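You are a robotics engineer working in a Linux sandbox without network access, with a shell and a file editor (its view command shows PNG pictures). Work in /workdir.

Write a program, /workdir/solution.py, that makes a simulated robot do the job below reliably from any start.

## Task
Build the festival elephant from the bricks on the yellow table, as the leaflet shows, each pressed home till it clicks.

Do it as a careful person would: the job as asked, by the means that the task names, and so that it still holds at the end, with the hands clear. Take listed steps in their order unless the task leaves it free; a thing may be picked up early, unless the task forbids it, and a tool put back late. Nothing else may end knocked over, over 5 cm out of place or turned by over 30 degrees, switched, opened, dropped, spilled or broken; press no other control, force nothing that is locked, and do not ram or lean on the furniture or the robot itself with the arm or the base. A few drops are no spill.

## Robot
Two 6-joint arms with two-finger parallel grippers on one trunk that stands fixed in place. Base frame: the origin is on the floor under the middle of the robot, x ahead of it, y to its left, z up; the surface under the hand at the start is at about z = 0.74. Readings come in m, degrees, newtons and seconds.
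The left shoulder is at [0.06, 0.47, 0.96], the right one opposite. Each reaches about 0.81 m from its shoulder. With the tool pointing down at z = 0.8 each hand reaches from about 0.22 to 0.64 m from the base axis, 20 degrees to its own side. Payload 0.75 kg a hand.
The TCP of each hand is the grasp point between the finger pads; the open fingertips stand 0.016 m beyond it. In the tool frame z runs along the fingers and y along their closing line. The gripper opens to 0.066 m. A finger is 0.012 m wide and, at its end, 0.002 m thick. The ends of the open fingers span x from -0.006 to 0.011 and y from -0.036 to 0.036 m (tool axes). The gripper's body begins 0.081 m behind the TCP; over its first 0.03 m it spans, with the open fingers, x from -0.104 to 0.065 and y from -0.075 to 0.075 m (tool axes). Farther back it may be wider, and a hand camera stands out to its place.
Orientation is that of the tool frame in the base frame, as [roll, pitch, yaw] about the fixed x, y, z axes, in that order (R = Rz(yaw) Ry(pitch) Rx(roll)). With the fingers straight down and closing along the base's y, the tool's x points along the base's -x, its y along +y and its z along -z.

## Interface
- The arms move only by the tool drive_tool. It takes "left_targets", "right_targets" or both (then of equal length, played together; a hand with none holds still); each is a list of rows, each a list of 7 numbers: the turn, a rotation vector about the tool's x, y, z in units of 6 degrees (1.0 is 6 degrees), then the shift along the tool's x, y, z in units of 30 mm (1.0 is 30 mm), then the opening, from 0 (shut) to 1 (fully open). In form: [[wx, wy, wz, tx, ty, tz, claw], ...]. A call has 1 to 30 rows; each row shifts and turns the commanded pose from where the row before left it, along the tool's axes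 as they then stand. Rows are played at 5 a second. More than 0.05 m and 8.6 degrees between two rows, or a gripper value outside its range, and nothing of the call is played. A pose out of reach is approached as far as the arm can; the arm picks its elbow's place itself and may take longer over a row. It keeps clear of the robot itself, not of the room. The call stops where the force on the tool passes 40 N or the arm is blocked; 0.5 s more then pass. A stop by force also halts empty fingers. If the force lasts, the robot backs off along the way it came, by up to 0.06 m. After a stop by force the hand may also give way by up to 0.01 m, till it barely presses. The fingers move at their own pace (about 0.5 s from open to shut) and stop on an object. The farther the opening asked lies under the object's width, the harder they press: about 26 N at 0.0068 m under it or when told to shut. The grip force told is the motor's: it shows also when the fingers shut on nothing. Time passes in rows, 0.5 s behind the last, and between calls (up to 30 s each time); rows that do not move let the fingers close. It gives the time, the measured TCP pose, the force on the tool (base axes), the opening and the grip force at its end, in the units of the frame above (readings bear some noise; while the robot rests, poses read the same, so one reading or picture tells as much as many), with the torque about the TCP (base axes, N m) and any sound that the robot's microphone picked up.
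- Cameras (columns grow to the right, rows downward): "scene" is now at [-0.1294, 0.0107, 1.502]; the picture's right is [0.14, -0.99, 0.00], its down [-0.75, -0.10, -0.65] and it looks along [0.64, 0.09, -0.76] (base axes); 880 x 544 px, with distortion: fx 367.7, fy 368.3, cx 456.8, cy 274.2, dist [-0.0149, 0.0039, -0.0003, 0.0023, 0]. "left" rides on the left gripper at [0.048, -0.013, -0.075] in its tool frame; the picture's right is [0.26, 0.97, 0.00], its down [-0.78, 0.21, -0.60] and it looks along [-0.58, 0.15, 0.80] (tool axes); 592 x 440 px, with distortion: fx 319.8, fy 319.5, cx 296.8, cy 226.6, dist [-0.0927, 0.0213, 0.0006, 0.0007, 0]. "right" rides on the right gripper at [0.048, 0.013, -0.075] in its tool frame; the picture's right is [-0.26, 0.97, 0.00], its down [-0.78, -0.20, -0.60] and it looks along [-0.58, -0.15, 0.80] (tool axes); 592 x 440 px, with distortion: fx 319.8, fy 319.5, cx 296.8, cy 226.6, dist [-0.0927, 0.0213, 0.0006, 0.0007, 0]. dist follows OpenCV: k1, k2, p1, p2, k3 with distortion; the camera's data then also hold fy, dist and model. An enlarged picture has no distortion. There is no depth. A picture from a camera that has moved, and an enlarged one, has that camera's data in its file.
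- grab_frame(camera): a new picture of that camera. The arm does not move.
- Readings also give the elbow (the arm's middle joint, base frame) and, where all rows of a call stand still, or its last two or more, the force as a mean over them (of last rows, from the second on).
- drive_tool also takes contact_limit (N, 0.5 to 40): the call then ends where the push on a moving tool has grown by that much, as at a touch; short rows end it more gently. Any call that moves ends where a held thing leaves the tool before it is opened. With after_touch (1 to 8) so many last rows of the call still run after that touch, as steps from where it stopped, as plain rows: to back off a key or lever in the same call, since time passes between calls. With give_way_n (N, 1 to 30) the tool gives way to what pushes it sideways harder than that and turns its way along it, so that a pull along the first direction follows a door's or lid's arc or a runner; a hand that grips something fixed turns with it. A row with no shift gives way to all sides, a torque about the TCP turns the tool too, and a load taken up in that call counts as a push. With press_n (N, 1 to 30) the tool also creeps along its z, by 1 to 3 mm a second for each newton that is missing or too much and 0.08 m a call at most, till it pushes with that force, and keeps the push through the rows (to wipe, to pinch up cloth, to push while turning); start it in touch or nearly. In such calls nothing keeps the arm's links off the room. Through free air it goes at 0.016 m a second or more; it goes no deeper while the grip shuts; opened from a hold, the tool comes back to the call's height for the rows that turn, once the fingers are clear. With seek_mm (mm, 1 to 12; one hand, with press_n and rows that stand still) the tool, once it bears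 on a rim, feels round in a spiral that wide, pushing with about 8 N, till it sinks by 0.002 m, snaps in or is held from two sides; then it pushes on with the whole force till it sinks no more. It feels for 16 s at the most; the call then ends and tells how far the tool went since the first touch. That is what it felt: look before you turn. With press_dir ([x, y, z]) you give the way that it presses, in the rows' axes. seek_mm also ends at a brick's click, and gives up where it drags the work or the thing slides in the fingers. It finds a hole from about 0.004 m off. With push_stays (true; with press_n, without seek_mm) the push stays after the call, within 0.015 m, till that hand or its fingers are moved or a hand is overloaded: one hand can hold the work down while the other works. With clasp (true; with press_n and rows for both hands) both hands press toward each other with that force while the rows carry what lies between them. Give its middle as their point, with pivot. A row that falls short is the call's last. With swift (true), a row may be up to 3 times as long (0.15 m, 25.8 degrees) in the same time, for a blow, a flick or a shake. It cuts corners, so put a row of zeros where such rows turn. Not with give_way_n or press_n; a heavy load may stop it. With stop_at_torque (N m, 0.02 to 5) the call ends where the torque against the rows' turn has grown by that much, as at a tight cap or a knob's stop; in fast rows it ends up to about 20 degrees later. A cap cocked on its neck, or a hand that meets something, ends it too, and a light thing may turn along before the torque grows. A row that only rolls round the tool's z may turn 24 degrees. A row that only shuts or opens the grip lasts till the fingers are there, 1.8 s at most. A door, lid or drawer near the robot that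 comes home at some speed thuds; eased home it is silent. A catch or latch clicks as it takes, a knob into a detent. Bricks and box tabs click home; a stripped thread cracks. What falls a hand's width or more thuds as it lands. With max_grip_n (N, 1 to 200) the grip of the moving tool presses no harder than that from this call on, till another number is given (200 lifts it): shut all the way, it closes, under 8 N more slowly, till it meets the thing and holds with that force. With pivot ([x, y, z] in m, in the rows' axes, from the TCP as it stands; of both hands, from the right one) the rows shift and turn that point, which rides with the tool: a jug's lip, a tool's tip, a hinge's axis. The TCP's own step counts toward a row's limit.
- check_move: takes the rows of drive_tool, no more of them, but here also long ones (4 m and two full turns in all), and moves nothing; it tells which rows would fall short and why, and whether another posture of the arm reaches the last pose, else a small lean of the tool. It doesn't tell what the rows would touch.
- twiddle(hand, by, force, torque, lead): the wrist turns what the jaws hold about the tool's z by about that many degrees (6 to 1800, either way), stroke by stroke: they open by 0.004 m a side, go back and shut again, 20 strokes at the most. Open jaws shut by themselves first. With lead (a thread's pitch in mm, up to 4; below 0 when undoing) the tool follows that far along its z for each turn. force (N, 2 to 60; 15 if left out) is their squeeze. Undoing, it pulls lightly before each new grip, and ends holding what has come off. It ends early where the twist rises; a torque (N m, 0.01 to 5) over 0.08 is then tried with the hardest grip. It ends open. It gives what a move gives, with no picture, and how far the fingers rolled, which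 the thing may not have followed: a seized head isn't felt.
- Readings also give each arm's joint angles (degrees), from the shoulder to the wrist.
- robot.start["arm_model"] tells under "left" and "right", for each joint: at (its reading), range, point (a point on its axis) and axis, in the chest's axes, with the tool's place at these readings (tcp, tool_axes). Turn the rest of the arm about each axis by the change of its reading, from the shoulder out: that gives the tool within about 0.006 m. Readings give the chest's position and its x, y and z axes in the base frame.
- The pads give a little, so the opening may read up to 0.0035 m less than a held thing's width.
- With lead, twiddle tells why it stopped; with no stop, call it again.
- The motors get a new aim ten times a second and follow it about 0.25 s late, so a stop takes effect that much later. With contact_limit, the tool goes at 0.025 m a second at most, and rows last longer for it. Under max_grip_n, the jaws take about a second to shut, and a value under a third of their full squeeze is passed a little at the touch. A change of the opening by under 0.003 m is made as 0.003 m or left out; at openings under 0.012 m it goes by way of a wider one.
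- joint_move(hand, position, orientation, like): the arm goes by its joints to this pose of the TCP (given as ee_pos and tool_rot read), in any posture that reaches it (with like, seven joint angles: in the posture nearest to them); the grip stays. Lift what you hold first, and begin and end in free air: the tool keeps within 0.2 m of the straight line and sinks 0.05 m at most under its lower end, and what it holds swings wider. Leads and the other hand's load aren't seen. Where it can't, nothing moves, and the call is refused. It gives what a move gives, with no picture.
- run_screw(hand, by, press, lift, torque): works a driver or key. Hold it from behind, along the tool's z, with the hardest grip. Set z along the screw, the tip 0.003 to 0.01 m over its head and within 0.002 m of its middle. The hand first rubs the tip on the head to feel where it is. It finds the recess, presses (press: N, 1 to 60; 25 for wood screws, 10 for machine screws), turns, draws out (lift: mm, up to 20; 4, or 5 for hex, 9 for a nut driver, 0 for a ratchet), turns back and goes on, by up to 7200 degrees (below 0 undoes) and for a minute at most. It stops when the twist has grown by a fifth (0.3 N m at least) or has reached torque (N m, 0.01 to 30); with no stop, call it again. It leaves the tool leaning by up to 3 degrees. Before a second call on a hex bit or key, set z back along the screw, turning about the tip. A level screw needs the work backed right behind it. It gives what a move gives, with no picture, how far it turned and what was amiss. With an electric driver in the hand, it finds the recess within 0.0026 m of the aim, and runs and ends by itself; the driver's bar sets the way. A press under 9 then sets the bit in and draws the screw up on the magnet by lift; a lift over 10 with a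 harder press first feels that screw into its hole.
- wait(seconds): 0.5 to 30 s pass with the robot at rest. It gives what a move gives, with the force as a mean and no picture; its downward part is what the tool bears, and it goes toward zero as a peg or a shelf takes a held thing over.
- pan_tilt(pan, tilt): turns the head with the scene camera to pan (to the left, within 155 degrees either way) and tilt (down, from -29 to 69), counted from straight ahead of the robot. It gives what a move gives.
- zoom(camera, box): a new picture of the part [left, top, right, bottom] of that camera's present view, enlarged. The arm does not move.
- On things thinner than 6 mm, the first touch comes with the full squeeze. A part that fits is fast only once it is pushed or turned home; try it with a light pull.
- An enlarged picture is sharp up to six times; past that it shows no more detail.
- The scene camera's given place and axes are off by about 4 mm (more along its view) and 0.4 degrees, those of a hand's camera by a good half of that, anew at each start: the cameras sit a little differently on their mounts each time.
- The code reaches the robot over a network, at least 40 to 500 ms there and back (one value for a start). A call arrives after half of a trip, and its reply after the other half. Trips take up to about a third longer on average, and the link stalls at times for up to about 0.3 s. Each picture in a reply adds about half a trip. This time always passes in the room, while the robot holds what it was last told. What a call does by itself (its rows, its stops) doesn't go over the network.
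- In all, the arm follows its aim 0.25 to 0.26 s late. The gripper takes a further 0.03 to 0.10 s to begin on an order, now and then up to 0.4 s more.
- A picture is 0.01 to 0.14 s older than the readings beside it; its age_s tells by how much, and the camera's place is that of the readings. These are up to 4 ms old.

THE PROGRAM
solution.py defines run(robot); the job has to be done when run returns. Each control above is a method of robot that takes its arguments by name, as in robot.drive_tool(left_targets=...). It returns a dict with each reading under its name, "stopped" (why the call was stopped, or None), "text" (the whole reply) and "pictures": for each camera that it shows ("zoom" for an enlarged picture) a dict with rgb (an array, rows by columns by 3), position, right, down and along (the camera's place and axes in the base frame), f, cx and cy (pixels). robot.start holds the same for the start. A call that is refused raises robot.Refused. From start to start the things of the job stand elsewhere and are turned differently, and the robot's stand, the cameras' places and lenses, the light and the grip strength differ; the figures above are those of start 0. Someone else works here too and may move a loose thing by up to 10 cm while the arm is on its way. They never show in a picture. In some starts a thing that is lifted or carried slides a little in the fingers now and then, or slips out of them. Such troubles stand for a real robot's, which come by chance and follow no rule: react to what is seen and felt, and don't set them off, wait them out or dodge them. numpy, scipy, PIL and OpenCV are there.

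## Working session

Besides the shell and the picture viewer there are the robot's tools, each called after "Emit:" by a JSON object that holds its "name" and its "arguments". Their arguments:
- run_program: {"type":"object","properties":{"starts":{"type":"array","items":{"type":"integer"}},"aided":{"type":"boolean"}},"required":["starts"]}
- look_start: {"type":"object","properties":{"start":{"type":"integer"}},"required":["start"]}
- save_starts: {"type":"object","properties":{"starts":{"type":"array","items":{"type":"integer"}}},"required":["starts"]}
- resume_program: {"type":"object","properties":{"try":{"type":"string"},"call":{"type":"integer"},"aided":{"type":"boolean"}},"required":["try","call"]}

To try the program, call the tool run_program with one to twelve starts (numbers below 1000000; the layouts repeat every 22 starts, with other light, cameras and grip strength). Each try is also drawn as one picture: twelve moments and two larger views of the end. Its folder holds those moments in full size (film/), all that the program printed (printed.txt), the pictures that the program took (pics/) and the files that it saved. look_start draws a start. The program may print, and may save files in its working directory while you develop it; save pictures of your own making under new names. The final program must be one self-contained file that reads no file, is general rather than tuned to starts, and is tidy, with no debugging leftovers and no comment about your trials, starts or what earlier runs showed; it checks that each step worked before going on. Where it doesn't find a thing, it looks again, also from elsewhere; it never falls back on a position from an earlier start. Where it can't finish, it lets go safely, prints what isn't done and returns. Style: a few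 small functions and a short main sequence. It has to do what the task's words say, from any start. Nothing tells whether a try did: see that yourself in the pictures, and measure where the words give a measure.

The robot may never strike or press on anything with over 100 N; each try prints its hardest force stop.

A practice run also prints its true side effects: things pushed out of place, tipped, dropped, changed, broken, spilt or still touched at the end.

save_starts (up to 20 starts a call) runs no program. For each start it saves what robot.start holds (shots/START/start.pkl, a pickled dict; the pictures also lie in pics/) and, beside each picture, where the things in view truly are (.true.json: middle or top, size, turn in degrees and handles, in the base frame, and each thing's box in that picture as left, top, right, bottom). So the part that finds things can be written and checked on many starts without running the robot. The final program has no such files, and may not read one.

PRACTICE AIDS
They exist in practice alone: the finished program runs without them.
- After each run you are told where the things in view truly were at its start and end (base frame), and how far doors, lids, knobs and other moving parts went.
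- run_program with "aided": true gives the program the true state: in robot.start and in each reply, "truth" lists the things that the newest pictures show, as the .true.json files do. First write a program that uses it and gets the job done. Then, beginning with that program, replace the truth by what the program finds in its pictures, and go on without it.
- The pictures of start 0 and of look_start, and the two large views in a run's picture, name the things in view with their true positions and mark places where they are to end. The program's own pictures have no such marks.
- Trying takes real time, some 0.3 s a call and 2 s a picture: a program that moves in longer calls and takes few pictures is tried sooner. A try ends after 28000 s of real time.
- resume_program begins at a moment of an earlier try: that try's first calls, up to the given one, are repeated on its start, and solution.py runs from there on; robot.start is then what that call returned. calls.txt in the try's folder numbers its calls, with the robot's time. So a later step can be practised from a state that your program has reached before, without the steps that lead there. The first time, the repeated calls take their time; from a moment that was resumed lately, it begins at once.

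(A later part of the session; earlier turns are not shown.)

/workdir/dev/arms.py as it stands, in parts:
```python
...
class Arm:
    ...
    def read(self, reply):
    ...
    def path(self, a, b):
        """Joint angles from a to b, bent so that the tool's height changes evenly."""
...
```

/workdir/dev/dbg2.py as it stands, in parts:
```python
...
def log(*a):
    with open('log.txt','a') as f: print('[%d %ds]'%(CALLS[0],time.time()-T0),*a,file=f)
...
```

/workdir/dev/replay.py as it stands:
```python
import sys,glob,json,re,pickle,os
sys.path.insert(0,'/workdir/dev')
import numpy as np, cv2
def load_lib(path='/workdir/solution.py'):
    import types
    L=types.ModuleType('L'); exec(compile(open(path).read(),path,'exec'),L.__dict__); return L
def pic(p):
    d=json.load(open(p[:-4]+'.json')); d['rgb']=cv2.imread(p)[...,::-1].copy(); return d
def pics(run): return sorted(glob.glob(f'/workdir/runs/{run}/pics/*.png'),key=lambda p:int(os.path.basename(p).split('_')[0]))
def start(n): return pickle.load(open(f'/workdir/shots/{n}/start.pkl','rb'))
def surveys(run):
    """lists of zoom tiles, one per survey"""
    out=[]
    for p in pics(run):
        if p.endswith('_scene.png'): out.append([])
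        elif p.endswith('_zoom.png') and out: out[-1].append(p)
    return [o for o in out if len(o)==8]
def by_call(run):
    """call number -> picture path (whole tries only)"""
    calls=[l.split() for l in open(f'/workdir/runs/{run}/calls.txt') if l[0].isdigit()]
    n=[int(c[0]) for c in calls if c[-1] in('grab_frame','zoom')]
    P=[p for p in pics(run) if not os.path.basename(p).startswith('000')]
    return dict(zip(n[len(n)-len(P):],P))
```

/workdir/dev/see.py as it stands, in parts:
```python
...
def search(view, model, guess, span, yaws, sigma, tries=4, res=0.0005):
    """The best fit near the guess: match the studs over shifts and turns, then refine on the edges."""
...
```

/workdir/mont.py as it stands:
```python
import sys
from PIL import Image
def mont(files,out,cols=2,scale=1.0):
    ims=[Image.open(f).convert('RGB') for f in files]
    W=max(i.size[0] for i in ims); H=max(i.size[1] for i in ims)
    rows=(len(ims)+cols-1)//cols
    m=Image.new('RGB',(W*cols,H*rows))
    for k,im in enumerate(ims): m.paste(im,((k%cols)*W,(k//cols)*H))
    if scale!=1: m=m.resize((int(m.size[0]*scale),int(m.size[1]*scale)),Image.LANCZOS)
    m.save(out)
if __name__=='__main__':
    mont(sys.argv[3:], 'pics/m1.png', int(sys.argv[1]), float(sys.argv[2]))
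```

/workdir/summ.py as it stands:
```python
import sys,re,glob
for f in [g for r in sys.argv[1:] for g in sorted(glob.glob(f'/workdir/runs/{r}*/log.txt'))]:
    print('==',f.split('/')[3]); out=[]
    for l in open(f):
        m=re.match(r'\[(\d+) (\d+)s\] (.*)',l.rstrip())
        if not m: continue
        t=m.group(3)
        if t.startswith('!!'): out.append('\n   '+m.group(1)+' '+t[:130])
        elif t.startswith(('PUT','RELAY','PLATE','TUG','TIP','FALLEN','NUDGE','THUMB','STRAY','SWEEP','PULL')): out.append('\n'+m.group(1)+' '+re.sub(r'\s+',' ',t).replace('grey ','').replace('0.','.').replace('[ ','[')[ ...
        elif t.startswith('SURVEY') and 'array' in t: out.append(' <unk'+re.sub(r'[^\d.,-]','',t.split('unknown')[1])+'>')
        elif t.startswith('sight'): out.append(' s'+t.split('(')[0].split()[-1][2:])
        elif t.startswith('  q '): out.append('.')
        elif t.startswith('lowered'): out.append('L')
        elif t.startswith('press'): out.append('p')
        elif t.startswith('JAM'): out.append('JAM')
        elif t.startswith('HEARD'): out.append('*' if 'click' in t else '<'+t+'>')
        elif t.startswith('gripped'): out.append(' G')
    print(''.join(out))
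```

```bash
cd /workdir && python summ.py 051_start223 | cut -c1-170 | head -50; grep -B1 -A1 "HEARD click" runs/051_start223/log.txt | grep press | cut -c1-80; python - <<'E'
import sys; sys.path.insert(0,'dev')
from replay import *
from mont import mont
b=by_call('051_start223')
mont([b[k] for k in (900,919,971,990,1000,1003)],'pics/m1.png',3,1.0)
E
```

```text
== 051_start223

12 RELAY 1x2 [.394 .189] roll 0 left t0 [.474 .276]: s73 s75 s76 G
38 PLATE left [.298 .006] t0 [.052 .214]: s88
58 RELAY 2x2 [.428 -.135] roll 0 right t0 [.33 .004]: s74 s76 s75 G s83
86 PUT 0 2x2 left [.331 .006]: s76 s76 s75 G....Lp.*p
124 RELAY 2x2 [.567 -.102] roll 0 right t-20 [.394 .052]: s79 s79 s77 G s81
152 PUT 1 2x2 left [.393 .054]: s75 s75 s77 G....Lp.p*p
191 TUG 2x6 [.582 .105] left t-40 yaw 99 False [-.066 .023]: s79
211 RELAY 2x6 [.517 .128] roll 0 left t10 [.394 .052]: s86 s86 s82 s82 s82 s83 s83 G s81
252 PUT 2 2x6 left [.396 .05 ]: s83 s84 s85 G
   262 !! the grey 2x6 slipped out <unk> s66
278 PUT 2 2x6 left [.366 .166]: s85 s87 s85 G....Lp.p.pp*p s77
323 PUT 3 slope left [.484 .202]: s74 s73 s76 G
   334 !! the grey slope slipped out <unk>
348 RELAY tumbled slope [.488 .205] roll 84 left t30 [.481 .447]: s8 s8 s83 s83 s83 s84 s83 G s77
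388 PUT 3 slope left [.48 .437]: s73 s73 s76 G.....Lppp*p s77
432 PUT 4 1x2 left [.482 .282]: s73 s75 s79 G....Lp*p
469 RELAY red 2x4 [.473 -.288] roll 0 right t0 [.33 .004]: s84 s85 s83 G s76
498 PUT 5 red 2x4 left [.331 .007]: s83 s84 s85 s85 s85 s87 G....Lp.p.ppp.
538 PULL True .006763110852931908:
554 RELAY 2x4 [.483 -.129] roll 0 right t0 [.346 .02 ]: s81 s79 s78 G s76
583 PUT 6 2x4 left [.346 .022]: s77 s78 s76 G....Lp.pppp*p
626 RELAY pink 2x4 [.288 -.301] roll 0 right t0 [.314 .004]: s79 s81 s78 G s79
655 PUT 7 pink 2x4 left [.312 .006]: s84 s79 s8 G
   666 !! the pink 2x4 slipped out
682 SWEEP left [.371 .235] []:
686 SWEEP left [.23 .079] [('pink 2x4', array([.235, .179, .74 ]))]:
687 RELAY pink 2x4 [.235 .179] roll 0 left t20 [.314 .052]: s79 s78 s76 G s78
716 PUT 7 pink 2x4 left [.314 .049]: s84 s84 s83 G...Lp...Lp..Lp*p
770 TUG slope [.663 .108] left t-40 yaw -70 True [-.081 .102]: s77
792 RELAY slope [.584 .206] roll 0 left t-20 [.538 .228]: s78 s79 s75 s74 s75 G s73
827 PUT 8 slope left [.543 .23 ]: s77 s79 s79 G....Lpp*p s72
867 PUT 9 blue 2x2 left [.591 .316]: s82 s83 s82 s82 s83 G<HEARD thud>
   884 !! the blue 2x2 slipped out s73
900 PUT 9 blue 2x2 left [.451 .211]: s82 s83 s83 G...Lp.*p
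936 RELAY orange round [.55 .01] roll 0 left t-37 [.426 .084]: s71 s72 s69 s68 s7 G s68
971 PUT 10 orange round left [.427 .086]: s82 s78 s79 G...Lp....*
   1011 !! the plate is not where it was seen <unk0.425,0.077> s66
1027 PUT 10 orange round left [.447 .08 ]: s85
   1030 !! a thing seems to have moved <unk0.425,0.077> s67
1046 PUT 10 orange round left [.448 .08 ]: s85 s83 s81 s83 s8 G
   1070 !! the plate is not where it was seen <unk0.442,0.081> s67
1086 PUT 10 orange round left [.466 .085]: s85 s82 s82 G
   1104 !! the plate is not where it was seen <unk0.464,0.088>
1118 RELAY orange round [.488 .09 ] roll 0 left t-20 [.506 .164]: s8 s72 s74 s74 s72 G <unk0.515,0.156>
1151 TUG orange round [.535 .162] left t-25 yaw 140 True [-.068 -.018]: s78 <unk0.443,0.135>
1173 TUG orange round [.463 .142] left t-25 yaw -20 True [.024 .066]: s74 <unk0.468,0.202>
1195 RELAY orange round [.488 .212] roll 0 left t-30 [.538 .276]: s75 s73 s74 G <unk0.546,0.282> s67
1224 PUT 10 orange round left [.569 .289]: s87 s84 s82 G
[108 210s] press 13 [ 2.1 -3.3 13.2] 1.6
[174 313s] press 13 [ 1.4 -2.2 10. ] 3.1
[175 314s] press 19 [ 2.3 -2.  17. ] 2.1
[304 533s] press 25 [ 4.5 -1.7 20.9] 3.3
[305 534s] press 31 [ 5.4 -3.5 22.2] 0.2
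[413 750s] press 19 [ 1.4 -2.3 14.9] 2.2
[414 751s] press 25 [ 5.2 -2.6 18.3] 2.0
[452 811s] press 7 [ 3.1 -1.4  5.2] 3.4
[453 812s] press 13 [ 2.6  0.2 11. ] 2.4
[609 1062s] press 31 [ 6.1 -4.5 21.5] 0.8
[610 1063s] press 37 [ 6.9 -4.7 26.8] 0.5
[753 1310s] press 7 [-0.2  1.1  9.4] 4.2
[754 1311s] press 13 [ 1.7 -0.9 10.5] 2.3
[848 1456s] press 13 [ 3.  -1.2 11.9] 3.5
[849 1457s] press 19 [ 2.4 -1.5 16.5] 2.3
[920 1573s] press 13 [-0.2  0.5 18. ] 5.3
```

View /workdir/pics/m1.png

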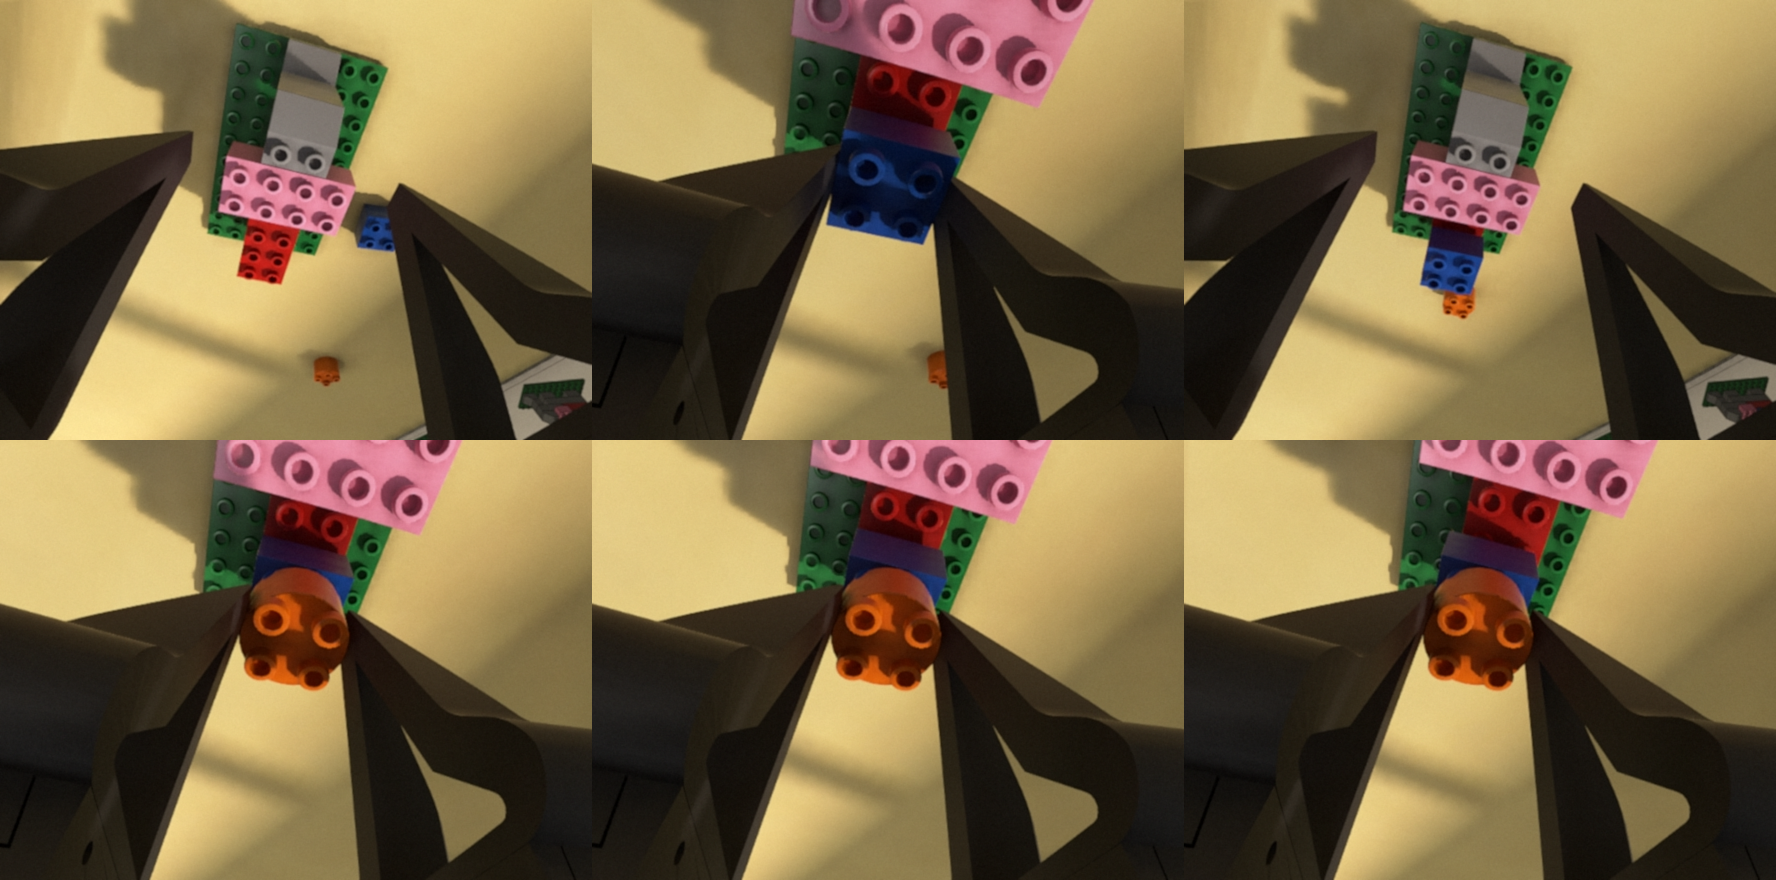

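```bash
cd /workdir && awk -F'[][ ]' '$2>=518 && $2<=556' runs/051_start223/log.txt | cut -c1-200; python - <<'E'
import glob,re,collections
import numpy as np
D=collections.defaultdict(list); pulls=[]
for f in sorted(glob.glob('/workdir/runs/04[5-9]*/log.txt')+glob.glob('/workdir/runs/05*/log.txt')):
    L=open(f).read().split('\n'); step=None
    for i,l in enumerate(L):
        m=re.search(r'\] PUT (\d+)',l)
        if m: step=int(m.group(1))
        if 'HEARD click' in l and 'press' in L[i+1]:
            m=re.search(r'press (\d+) \[(.*)\] (\S+)',L[i+1]); D[step].append((float(m.group(3))-1.5,float(m.group(2).split()[2])))
        if 'PULL' in l or 'THUMB' in l: pulls.append((f.split('/')[3],step,l[:60]))
for s in sorted(D,key=lambda s:-1 if s is None else s): print(s,' '.join('%.1f/%d'%x for x in sorted(D[s])))
for p in pulls: print(p)
E
```

```text
[519 909s]   q 0.81 0.83 (-0.2 0.3 17.6 | -0.0 0.2 -0.2) H (0.4 1.1 1.1 | -0.3 -0.2 0.0) F [-0.1 -0.5  0.4]
[522 913s]   q 0.82 0.83 (-0.6 -0.2 7.1 | 0.1 0.1 0.3) H (0.4 1.1 1.2 | -0.3 -0.2 0.1) F [ 0.2 -0.5  0.2]
[525 916s]   q 0.82 0.82 (-0.3 -0.1 6.7 | -0.4 -0.1 0.2) H (0.4 1.1 1.2 | -0.3 -0.2 0.1) F [-0.3 -1.   1.2]
[526 918s] lowered
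[527 919s] press 7 [ 0.   0.  12.1] 5.1
[529 923s]   q 0.82 0.83 (0.1 0.2 3.2 | -0.3 0.2 0.1) H (0.4 1.1 1.2 | -0.3 -0.2 0.1) F [ 0.   0.8 11.7]
[530 925s] press 13 [ 0.6 -0.7 15.7] 4.8
[532 929s]   q 0.81 0.83 (0.1 0.2 3.0 | -0.3 0.2 0.1) H (0.4 1.1 1.2 | -0.3 -0.2 0.1) F [ 1.  -0.7 16.6]
[533 931s] press 19 [ 3.9 -2.8 16.7] 2.1
[534 932s] press 25 [ 4.3 -2.5 21.8] 2.0
[535 934s] press 31 [ 5.8 -4.7 22.1] -0.8
[538 939s]   q 0.80 0.84 (0.1 0.3 0.3 | 0.3 0.2 0.1) H (-0.4 1.3 4.3 | 0.1 0.1 0.0) F [ 0.5 -0.7 -3.8]
[538 939s] PULL True 0.006763110852931908
[554 965s] SURVEY 6 plate q 0.80 [0.347 0.216] 5 [] unknown []
[554 969s] RELAY grey 2x4 [ 0.483 -0.129] roll 0 right t0 [0.346 0.02 ]Traceback (most recent call last):
  File "<stdin>", line 10, in <module>
AttributeError: 'NoneType' object has no attribute 'group'
```

```bash
cd /workdir && cat > dev/t70.py <<'E'
import glob,re,collections,sys
import numpy as np
D=collections.defaultdict(list); pulls=[]
for f in sorted(g for r in sys.argv[1:] for g in glob.glob('/workdir/runs/%s*/log.txt'%r)):
    L=open(f).read().split('\n'); step=None
    for i,l in enumerate(L):
        m=re.search(r'\] PUT (\d+)',l)
        if m: step=int(m.group(1))
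        if 'HEARD click' in l:
            m=re.search(r'press (\d+) \[(.*)\] (\S+)',L[i+1])
            if m: D[step].append((float(m.group(3))-1.5,float(m.group(2).split()[2])))
            else: pulls.append((f.split('/')[3],step,'click then '+L[i+1][:40]))
        if 'PULL' in l or 'THUMB' in l: pulls.append((f.split('/')[3],step,l[:60]))
for s in sorted(D,key=lambda s:-1 if s is None else s): print(s,' '.join('%.1f/%d'%x for x in sorted(D[s])))
for p in pulls: print(p)
E
python dev/t70.py 051
```

```text
0 -0.3/18 -0.1/19 0.0/17 0.1/13 0.1/15 0.2/15 0.3/16 0.5/16
1 -0.4/16 0.1/15 0.1/18 0.4/13 0.5/14 0.6/16 0.6/17 0.6/19
2 -1.3/22 -0.1/22 -0.1/25 0.0/20 0.0/27 0.3/21 0.4/20 1.2/19
3 -0.5/26 0.0/11 0.0/18 0.4/10 0.5/18 0.6/10 0.6/14 0.7/20
4 -1.2/24 -1.1/11 -0.4/9 -0.4/12 -0.1/13 0.2/6 0.3/12 0.9/11
5 -0.5/27 -0.3/30 -0.1/21 -0.1/22 0.2/17 0.4/26
6 -1.0/26 -0.6/31 -0.1/17 0.1/13 0.2/22 0.3/13 0.5/16
7 -0.4/17 -0.2/13 -0.1/12 0.1/12 0.5/14 0.7/15 0.8/10
8 -0.6/16 -0.3/16 0.0/13 0.0/20 0.1/12 0.6/14 0.8/16
9 -0.8/14 -0.7/10 -0.4/21 -0.1/11 0.1/23 0.2/17 3.8/18
10 -1.4/24 -0.8/20 -0.6/11 -0.6/12
('051_start223', 5, '[538 939s] PULL True 0.006763110852931908')
('051_start223', 10, 'click then [1007 1745s] laid (-8.3 4.9 -18.4 | -1.6')
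('051_start290', 6, 'click then [487 781s] lowered')
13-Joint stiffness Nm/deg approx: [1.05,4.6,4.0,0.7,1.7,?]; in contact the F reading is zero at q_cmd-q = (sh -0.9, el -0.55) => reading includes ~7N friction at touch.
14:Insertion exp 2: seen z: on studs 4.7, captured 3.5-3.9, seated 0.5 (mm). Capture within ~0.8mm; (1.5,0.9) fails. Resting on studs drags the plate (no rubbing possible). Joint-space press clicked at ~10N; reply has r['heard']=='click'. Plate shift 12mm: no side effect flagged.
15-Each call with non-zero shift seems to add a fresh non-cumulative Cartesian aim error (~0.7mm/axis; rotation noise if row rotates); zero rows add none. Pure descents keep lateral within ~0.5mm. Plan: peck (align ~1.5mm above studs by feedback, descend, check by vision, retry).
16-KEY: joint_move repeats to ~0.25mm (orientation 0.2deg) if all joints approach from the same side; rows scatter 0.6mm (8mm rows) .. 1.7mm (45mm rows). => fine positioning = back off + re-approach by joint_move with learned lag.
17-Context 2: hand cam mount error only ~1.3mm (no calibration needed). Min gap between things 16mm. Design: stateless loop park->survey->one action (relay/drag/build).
--
--
36-extreme light starts: 237 246 290 247 298 223 251 304 266 234 (shots/220..305 saved); colours(): burnt rule added
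37:Context 7: unheard clicks = swallowed by a grab_frame that follows the push (verified runs/046,047) -> wait(0.5) before looking under load
38-colours(): glare tolerance added (highlights desaturate before clipping); sim2.py A B = planner-only drop simulation
39-Context 7: stray search moved into Survey(head=..) + top view lookout; round roll variants; well_turned fixed; tug tilt 38 for bricks by platform
40-runs/051 (drop harness): 280,294,299,290 OK; fails 223 (blue counted but on table), 278/237 (round lost), 89 (red by plate no way)
```

```bash
cd /workdir && cat > dev/t71.py <<'E'
import glob,re,collections,sys
import numpy as np
D=collections.defaultdict(list); pulls=[]
for f in sorted(g for r in sys.argv[1:] for g in glob.glob('/workdir/runs/%s*/log.txt'%r)):
    L=open(f).read().split('\n'); step=None
    for i,l in enumerate(L):
        m=re.search(r'\] PUT (\d+)',l)
        if m: step=int(m.group(1))
        if 'HEARD click' in l:
            m=re.search(r'press (\d+) \[(.*?)\]',L[i+1])
            if m: D[step].append((float(m.group(2).split()[2]),int(m.group(1))))
        if 'PULL' in l or 'THUMB' in l: pulls.append((f.split('/')[3],step,l[:40],[x.split('] ',1)[1][:32] for x in L[i-3:i+9] if 'press' in x or 'HEARD' in x][-9:]))
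for s in sorted(D,key=lambda s:-1 if s is None else s): print(s,len(D[s]),' '.join('%d/%d'%x for x in sorted(D[s])[-14:]))
for p in pulls: print(p)
E
python dev/t71.py 02 03 04 05 | cut -c1-420
```

```text
None 1 12/7
0 38 17/19 17/13 17/19 17/13 17/19 17/13 18/13 18/13 18/19 18/19 19/19 19/19 19/19 21/25
1 35 14/13 15/13 15/13 15/13 16/19 16/19 16/13 17/19 17/19 18/19 19/19 19/19 26/25 30/25
2 37 22/31 22/25 22/25 23/31 25/31 25/31 25/31 26/37 26/37 27/31 27/37 28/25 28/37 36/37
3 37 17/13 18/19 18/25 18/13 18/19 19/19 19/25 19/25 20/19 20/19 21/25 22/25 25/31 26/31
4 35 12/13 13/13 13/13 13/13 14/13 15/13 16/13 16/13 17/13 17/13 20/25 23/19 24/25 33/43
5 33 22/25 23/31 24/25 24/25 25/37 26/31 27/31 27/31 28/31 28/31 29/37 29/31 30/37 30/37
6 33 17/19 17/19 18/19 18/19 18/19 19/19 20/19 22/19 22/19 25/31 26/25 26/37 29/31 31/43
7 34 14/13 14/13 14/13 14/13 14/13 14/13 14/13 15/13 16/13 16/13 16/13 16/13 17/13 17/13
8 33 16/19 16/19 17/13 17/13 17/13 17/19 19/19 20/19 20/19 21/25 22/19 24/25 25/25 25/31
9 32 16/19 16/19 16/13 16/19 17/19 18/13 18/13 18/13 18/19 21/19 21/25 23/25 23/25 31/37
10 26 13/13 14/13 14/13 14/13 16/13 16/13 17/13 17/13 18/19 18/19 20/25 20/25 22/19 24/25
('029_start3', 1, '[180 191s] PULL True 0.00868982991594147', ['press 31 [ 4.8 -3.5 29.2]', 'press 37 [ 4.2 -2.6 30.1]'])
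('036_start4', 1, '[146 171s] PULL True 0.01041262102526130', ['press 31 [ 3.3 -2.  28.4]', 'press 37 [ 4.1 -1.6 33.5]'])
('039_start14', 0, '[116 486s] PULL True 0.00937417774927140', ['press 31 [ 4.9  1.4 28.8]', 'press 37 [ 3.5  1.2 34. ]'])
('039_start17', 1, '[182 442s] PULL True 0.00901313838532502', ['press 43 [ 6.3 -4.6 29.4]', 'press 49 [ 5.8 -4.9 34.4]'])
('051_start223', 5, '[538 939s] PULL True 0.00676311085293190', ['press 25 [ 4.3 -2.5 21.8] 2.0', 'press 31 [ 5.8 -4.7 22.1] -0.8'])
```

```bash
cd /workdir && cp -r dev /tmp/dev8 2>/dev/null; mkdir -p dev/bak8 && cp dev/{head,see,survey,arms,plan,act}.py dev/bak8/; awk -F'[][ ]' '$2>=483 && $2<=492' runs/051_start290/log.txt | cut -c1-200; python summ.py 051_start278 | cut -c1-170 | tail -60 | grep -v "SWEEP.*\[\]:$" | head -30; ls runs/051_start278 runs/051_start278/film
```

```text
[483 775s]   q 0.80 0.84 (-0.3 -1.2 7.1 | -0.3 -0.1 -0.1) H (-1.1 -1.1 1.3 | 0.7 0.2 -0.2) F [-2.1  0.5  1.3]
[486 779s]   q 0.84 0.84 (-0.3 0.2 7.0 | -0.2 0.3 -0.1) H (-1.1 -1.0 1.3 | 0.8 0.2 -0.2) F [-1.6  1.4  0.4]
[487 781s] HEARD click
[487 781s] lowered
[488 782s] press 7 [-0.3  0.9  9.9] 4.3
[489 784s] press 13 [ 2.8 -0.5 15.5] 3.5
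[490 785s] press 19 [ 3.9 -2.2 15.4] 1.4
[491 787s] press 25 [ 5.5 -0.3 20.9] 1.4
[492 788s] press 31 [ 5.5 -1.3 25.9] 1.3
   1235 !! the orange round is not to be seen
   1275 !! the orange round is not to be seen
   1315 !! the orange round is not to be seen
   1355 !! the orange round is not to be seen
   1395 !! the orange round is not to be seen
   1435 !! the orange round is not to be seen
runs/051_start278:
calls.txt
dump_231_sight.pkl
dump_792_sight.pkl
film
film.png
log.txt
pics
printed.txt
solution.py

runs/051_start278/film:
00_0s.png
01_108s.png
02_260s.png
03_529s.png
04_805s.png
05_1046s.png
06_1416s.png
07_1657s.png
08_1862s.png
09_2072s.png
10_2490s.png
11_2809s.png
```

```bash
cd /workdir && awk -F'[][ ]' '$2>=395 && $2<=520' runs/051_start290/log.txt | grep -v "sight\|off\|bias" | cut -c1-200; python summ.py 051_start290 | cut -c1-140 | tail -32
```

```text
[397 646s] SURVEY 5 plate q 0.81 [0.396 0.276] 5 [] unknown []
[399 651s] PUT 5 red 2x4 left [0.388 0.157]
[407 661s] gripped 0.0304 (4.3 2.2 4.1 | 5.6 -11.7 0.2)
[409 668s] first (0.7 0.1 0.5 | -0.1 -0.0 -0.1)
[409 668s]   q 0.82 0.81 (0.3 -1.2 48.8 | 0.6 -0.0 0.2) H (-0.0 -1.1 0.1 | 0.7 -0.2 0.2) F [ 1.4 -1.3 -0.7]
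[411 671s]   q 0.83 0.83 (0.6 -0.8 17.2 | -0.0 -0.0 -0.4) H (-0.0 -1.2 0.1 | 0.5 -0.2 0.1) F [0.1 0.  1.6]
[414 674s]   q 0.83 0.85 (-0.3 -0.6 7.0 | 0.1 -0.0 -0.2) H (-0.0 -1.2 0.1 | 0.5 -0.2 0.1) F [-0.4 -0.8  0.9]
[417 677s]   q 0.85 0.86 (-0.1 0.2 5.9 | -0.3 0.3 -0.1) H (-0.0 -1.2 0.1 | 0.5 -0.2 0.1) F [-0.2 -0.5  0.7]
[418 678s] lowered
[419 679s] press 7 [ 0.1  0.6 10.4] 4.1
[420 680s] press 13 [ 1.2  1.5 19.2] 3.6
[421 681s] press 19 [ 2.2  0.2 19.9] 3.4
[422 682s] press 25 [ 4.2 -2.6 22.8] 1.2
[423 683s] HEARD click
[423 683s] press 31 [ 2.9 -1.9 27.7] 1.0
[439 703s] SURVEY 6 plate q 0.82 [0.397 0.275] 4 [] unknown []
[439 705s] RELAY grey 2x4 [0.429 0.013] roll 0 left t-10 [0.41  0.052]
[447 717s] gripped 0.0304 (-0.5 -1.1 0.3 | -0.2 -0.1 0.2)
[451 722s] laid (-1.3 -0.6 -0.0 | 0.1 -0.4 0.1) [-0.2  0.6 10.5]
[466 738s] SURVEY 6 plate q 0.82 [0.397 0.275] 4 [] unknown []
[468 745s] PUT 6 grey 2x4 left [0.412 0.051]
[476 755s] gripped 0.0304 (-0.6 0.3 0.0 | -0.2 -0.4 0.0)
[478 766s] first (0.7 -0.4 0.1 | 0.0 -0.3 0.0)
[478 766s]   q 0.79 0.81 (0.5 2.1 51.8 | 0.7 0.3 0.1) H (-1.1 -1.2 1.2 | 0.3 0.2 -0.3) F [ 2.4 -1.6 -0.8]
[480 770s]   q 0.82 0.83 (6.8 -0.4 17.5 | 0.2 0.1 0.1) H (-1.1 -1.1 1.3 | 0.7 0.2 -0.2) F [0.4 0.4 0.8]
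[483 775s]   q 0.80 0.84 (-0.3 -1.2 7.1 | -0.3 -0.1 -0.1) H (-1.1 -1.1 1.3 | 0.7 0.2 -0.2) F [-2.1  0.5  1.3]
[486 779s]   q 0.84 0.84 (-0.3 0.2 7.0 | -0.2 0.3 -0.1) H (-1.1 -1.0 1.3 | 0.8 0.2 -0.2) F [-1.6  1.4  0.4]
[487 781s] HEARD click
[487 781s] lowered
[488 782s] press 7 [-0.3  0.9  9.9] 4.3
[489 784s] press 13 [ 2.8 -0.5 15.5] 3.5
[490 785s] press 19 [ 3.9 -2.2 15.4] 1.4
[491 787s] press 25 [ 5.5 -0.3 20.9] 1.4
[492 788s] press 31 [ 5.5 -1.3 25.9] 1.3
[493 790s] press 37 [ 5.8 -3.2 26.9] 1.2
[494 791s] HEARD click
[494 791s] press 43 [ 7.9 -3.1 31. ] 0.9
[510 812s] SURVEY 7 plate q 0.81 [0.398 0.275] 3 [] unknown []
[512 818s] PUT 7 pink 2x4 left [0.489 0.126]
[520 831s] gripped 0.0304 (-0.8 1.6 -0.0 | -0.0 -0.4 -0.1)
 s89
14 PUT 0 2x2 left [.596 .409]: s83 s81 s79 G...Lpp*p
48 TUG 2x2 [.645 -.057] right t-40 yaw -160 True [-.031 -.126]: s75
70 RELAY 2x2 [.619 -.175] roll 0 right t-20 [.346 .004]: s83 s82 s79 G s88
98 PUT 1 2x2 left [.344 .003]: s8 s8 s79 G
   108 !! the grey 2x2 slipped out <unk>
122 RELAY tumbled 2x2 [.41 .128] roll 70 left t20 [.497 .497]: s66 s53 s6 G s88
150 PUT 1 2x2 left [.492 .484]: s83 s81 s8 G.....Lpp*p
190 RELAY 2x6 [.612 .107] roll 0 left t-37 [.346 .1 ]: s83 s79 s74 s74 s75 G s87
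225 PUT 2 2x6 left [.346 .098]: s86 s86 s87 s87 G....Lp.pp*p s84
270 PUT 3 slope left [.556 .328]: s81 s79 s77 G....Lp*p s81
309 PUT 4 1x2 left [.322 .42 ]: s75 s76 s75 G...Lp*p<HEARD pop>
343 RELAY red 2x4 [.516 -.079] roll 0 right t-10 [.33 .004]: s88 s84 s83 G s8
372 PUT 5 red 2x4 left [.329 .003]: s88 s87 s86 G
   383 !! the red 2x4 slipped out s8
399 PUT 5 red 2x4 left [.388 .157]: s84 s88 s86 G....Lpppp*p
439 RELAY 2x4 [.429 .013] roll 0 left t-10 [.41 .052]: s82 s77 s79 G s81
468 PUT 6 2x4 left [.412 .051]: s83 s81 s76 G....*Lpppppp*p s84
512 PUT 7 pink 2x4 left [.489 .126]: s87 s84 s8 G...Lp*p s78
548 PUT 8 slope left [.515 .187]: s76 s76 s74 G
   559 !! the grey slope slipped out <unk>
573 RELAY tumbled slope [.522 .33 ] roll 84 left t30 [.609 .447]: s78 s78 s83 G s78
601 PUT 8 slope left [.598 .428]: s74 s72 s72 G...Lp.
   629 !! the grey slope has slid too far in the fingers s78
645 PUT 8 slope left [.598 .428]: s78 s76 s75 G...Lp...Lp.....Lp...Lp...Lpp*p s77
732 PUT 9 blue 2x2 left [.545 .256]: s87 s88 s85 G...Lp*p
768 SWEEP left [.427 .284] []:
772 SWEEP left [.22 .06] [('orange round', array([.212, -. , .74 ]))]:
773 RELAY orange round [.212 -. ] roll 0 left t-20 [.298 .004]: s74 s71 s67 G s76
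802 PUT 10 orange round left [.297 .002]: s78 s77 s79 G<HEARD thud>
   813 !! the orange round slipped out s76
829 PUT 10 orange round left [.477 .107]: s85 s85 s79 G....Lppp*p
```

```bash
cd /workdir && grep -h HEARD runs/*/log.txt | sed 's/.*HEARD//' | sort | uniq -c; grep -B6 -A2 "HEARD.*pop" runs/*/log.txt | cut -c1-190 | grep -v "sight\|off (" ; sed -n 326,336p runs/051_start290/calls.txt
```

```text
    378  click
      3  pop
     16  thud
runs/039_start14/log.txt-[492 1729s] gripped 0.0304 (-0.5 9.7 -1.7 | -1.4 0.5 0.6)
runs/039_start14/log.txt-[494 1735s] plate 0.22 (-7.4 -6.6 -0.6 | 0.2 3.0 0.5)
runs/039_start14/log.txt:[498 1742s] HEARD pop
runs/039_start14/log.txt-[498 1742s] laid (1.1 -0.1 0.8 | 0.0 0.1 0.2) [ 0.  -2.7  5.5]
runs/039_start14/log.txt-[502 1744s] !! the plate is not where it was seen 
--
runs/040_start88/log.txt-[443 514s] press 25 [ 0.3 -1.7 25.6]
runs/040_start88/log.txt-[444 514s] press 31 [ 2.5 -3.9 26.1]
runs/040_start88/log.txt-[445 515s] press 37 [ 4.9 -5.1 28.4]
runs/040_start88/log.txt-[446 516s] press 43 [ 6.  -6.8 29.2]
runs/040_start88/log.txt-[447 517s] press 49 [ 5.4 -7.3 30. ]
runs/040_start88/log.txt-[448 518s] press 55 [ 5.8 -7.4 33.9]
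runs/040_start88/log.txt:[450 520s] HEARD pop
runs/040_start88/log.txt-[451 528s] plate 0.52 (-1.0 -1.4 10.2 | -0.7 0.2 -0.2)
runs/040_start88/log.txt-[455 535s] laid (-0.4 -1.5 -3.5 | 0.3 -0.1 0.3) [-3.9  5.5 20.9]
--
runs/051_start290/log.txt-[321 557s]   q 0.76 0.82 (0.2 -0.6 17.5 | 0.2 -0.1 0.0) H (-1.4 -1.3 -1.5 | 0.5 -0.6 0.4) F [ 0.1 -0.6  1.6]
runs/051_start290/log.txt-[324 560s]   q 0.81 0.84 (0.3 -0.0 6.9 | -0.7 -0.2 0.2) H (-1.4 -1.5 -1.5 | -0.0 -0.6 0.5) F [0.5 0.  0.3]
runs/051_start290/log.txt-[325 561s] lowered
runs/051_start290/log.txt-[326 562s] press 7 [1.6 0.1 5.7] 2.4
runs/051_start290/log.txt-[327 563s] HEARD click
runs/051_start290/log.txt-[327 563s] press 13 [ 2.  -0.5 12.8] 1.1
runs/051_start290/log.txt:[329 565s] HEARD pop
runs/051_start290/log.txt-[343 580s] SURVEY 5 plate q 0.81 [0.396 0.275] 5 [] unknown []
runs/051_start290/log.txt-[343 581s] RELAY red 2x4 [ 0.516 -0.079] roll 0 right t-10 [0.33  0.004]
326 335.8 s joint_move
327 336.6 s joint_move
328 337.4 s joint_move
329 338.4 s drive_tool
330 339.2 s joint_move
331 340.1 s drive_tool
332 341.3 s drive_tool
333 342.8 s drive_tool
334 344.3 s joint_move
335 344.3 s grab_frame
336 344.4 s zoom
```

```bash
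cd /workdir; for s in 278 237; do python summ.py 051_start$s | cut -c1-170 | grep -v "SWEEP.*\[\]:$" | grep -n "" | grep -B6 -m2 "not to be seen"; done; cat runs/051_start278/printed.txt | head -20
```

```text
6:54 RELAY 2x4 [.521 -.328] roll 0 right t10 [.474 -.492]: s81 s82 s8 G
7:81 PLATE right [.508 -.183] t0 [-.078 -.057]: s92 s9
8:103 PUT 0 2x2 right [.392 -.414]: s81 s81 s77 G...Lp.*p
9:139 TUG 2x2 [.581 -.036] right t-40 yaw 180 True [-.107 -.074]: s74 s88
10:162 PUT 1 2x2 right [.475 -.109]: s82 s78 s77 G
11:   172 !! the grey 2x2 slipped out <unk0.502,-0.147>
12:   220 !! the grey 2x2 is not to be seen <unk>
--
33:757 RELAY tumbled slope [.577 -.304] roll 84 right t30 [.576 -.433]: s78 s85 s85 G s8
34:785 PUT 8 slope right [.566 -.452]: s72 s7 s62 G.....Lp.*p
35:827 RELAY blue 2x2 [.526 .27 ] roll 0 left t0 [.314 .004]: s88 s86 s88 G s79
36:856 PUT 9 blue 2x2 right [.315 .004]: s84 s81 s82 G....Lp.pp*p s79
37:899 PUT 10 orange round right [.298 -.349]: s83 s8 s78 G<HEARD thud>
38:   910 !! the orange round slipped out
39:   955 !! the orange round is not to be seen
29:787 RELAY tumbled blue 2x2 [.468 .198] roll 89 left t38 [.579 .3 ]: s9 s91 s91 G <unk>
30:814 RELAY tumbled blue 2x2 [.572 .294] roll 65 left t10 [.58 .334]: s74 s8 s88 G s8
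31:842 PUT 9 blue 2x2 left [.572 .325]: s86 s85 s83 G...Lp.p*p
32:879 RELAY orange round [.544 .006] roll 0 left t-30 [.458 .1 ]: s77 s77 s7 s71 s73 G s8
33:915 PUT 10 orange round left [.455 .099]: s83 s82 s81 s8 G
34:   929 !! the orange round slipped out
35:   974 !! the orange round is not to be seen
36:   1014 !! the orange round is not to be seen
Looking again: a thing seems to have moved
Looking again: the grey 2x2 slipped out
Looking again: the grey 2x2 is not to be seen
Looking again: the grey 2x2 is not where it was seen
Looking again: the grey 2x4 slipped out
Looking again: the grey slope slipped out
Looking again: the orange round slipped out
Looking again: the orange round is not to be seen
Looking again: the orange round is not to be seen
Looking again: the orange round is not to be seen
Looking again: the orange round is not to be seen
Looking again: the orange round is not to be seen
Looking again: the orange round is not to be seen
Looking again: the orange round is not to be seen
Looking again: the orange round is not to be seen
Looking again: the orange round is not to be seen
Looking again: the orange round is not to be seen
Looking again: the orange round is not to be seen
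Looking again: the orange round is not to be seen
Looking again: the orange round is not to be seen
```

View /workdir/runs/051_start278/film.png

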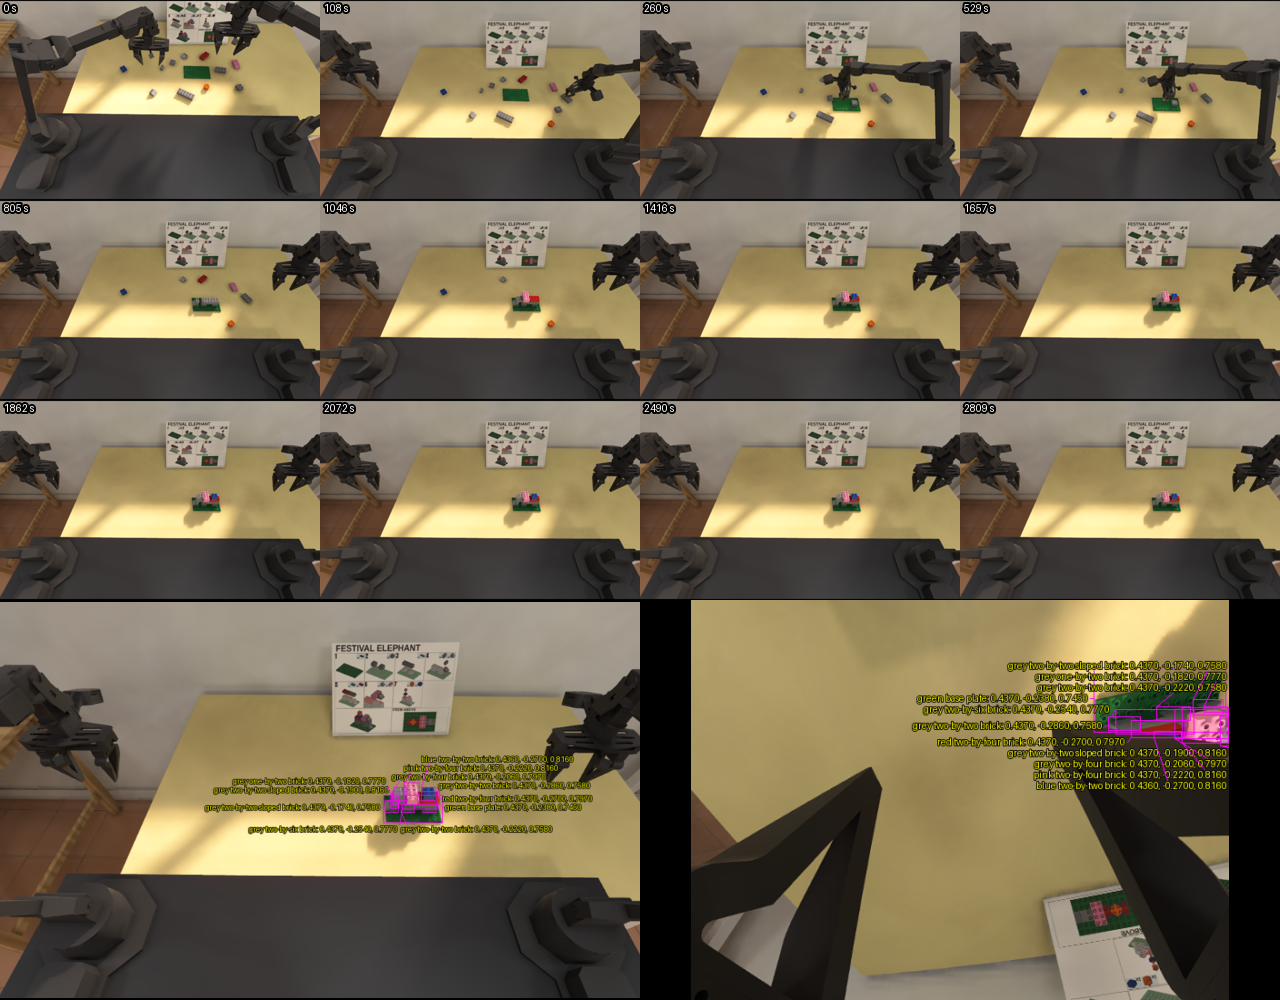

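```bash
cd /workdir && python - <<'E'
import sys; sys.path.insert(0,'dev')
from replay import *
from mont import mont
out=[]
for run,k0 in (('051_start278',909),('051_start237',928)):
    b=by_call(run)
    ks=[k for k in b if k0-2<=k<k0+45 and not b[k].endswith('zoom.png')]
    print(run,[(k,b[k].split('_')[-1]) for k in ks])
    out+=[b[k] for k in ks[:8]]
mont(out,'pics/m1.png',4,0.5)
E
```

```text
051_start278 [(910, 'right.png'), (916, 'scene.png'), (926, 'right.png'), (930, 'left.png'), (933, 'right.png'), (936, 'left.png'), (939, 'right.png'), (942, 'right.png'), (945, 'left.png'), (948, 'right.png'), (951, 'left.png')]
051_start237 [(929, 'left.png'), (935, 'scene.png'), (945, 'left.png'), (949, 'left.png'), (952, 'right.png'), (955, 'left.png'), (958, 'right.png'), (961, 'left.png'), (964, 'left.png'), (967, 'right.png'), (970, 'left.png')]
```

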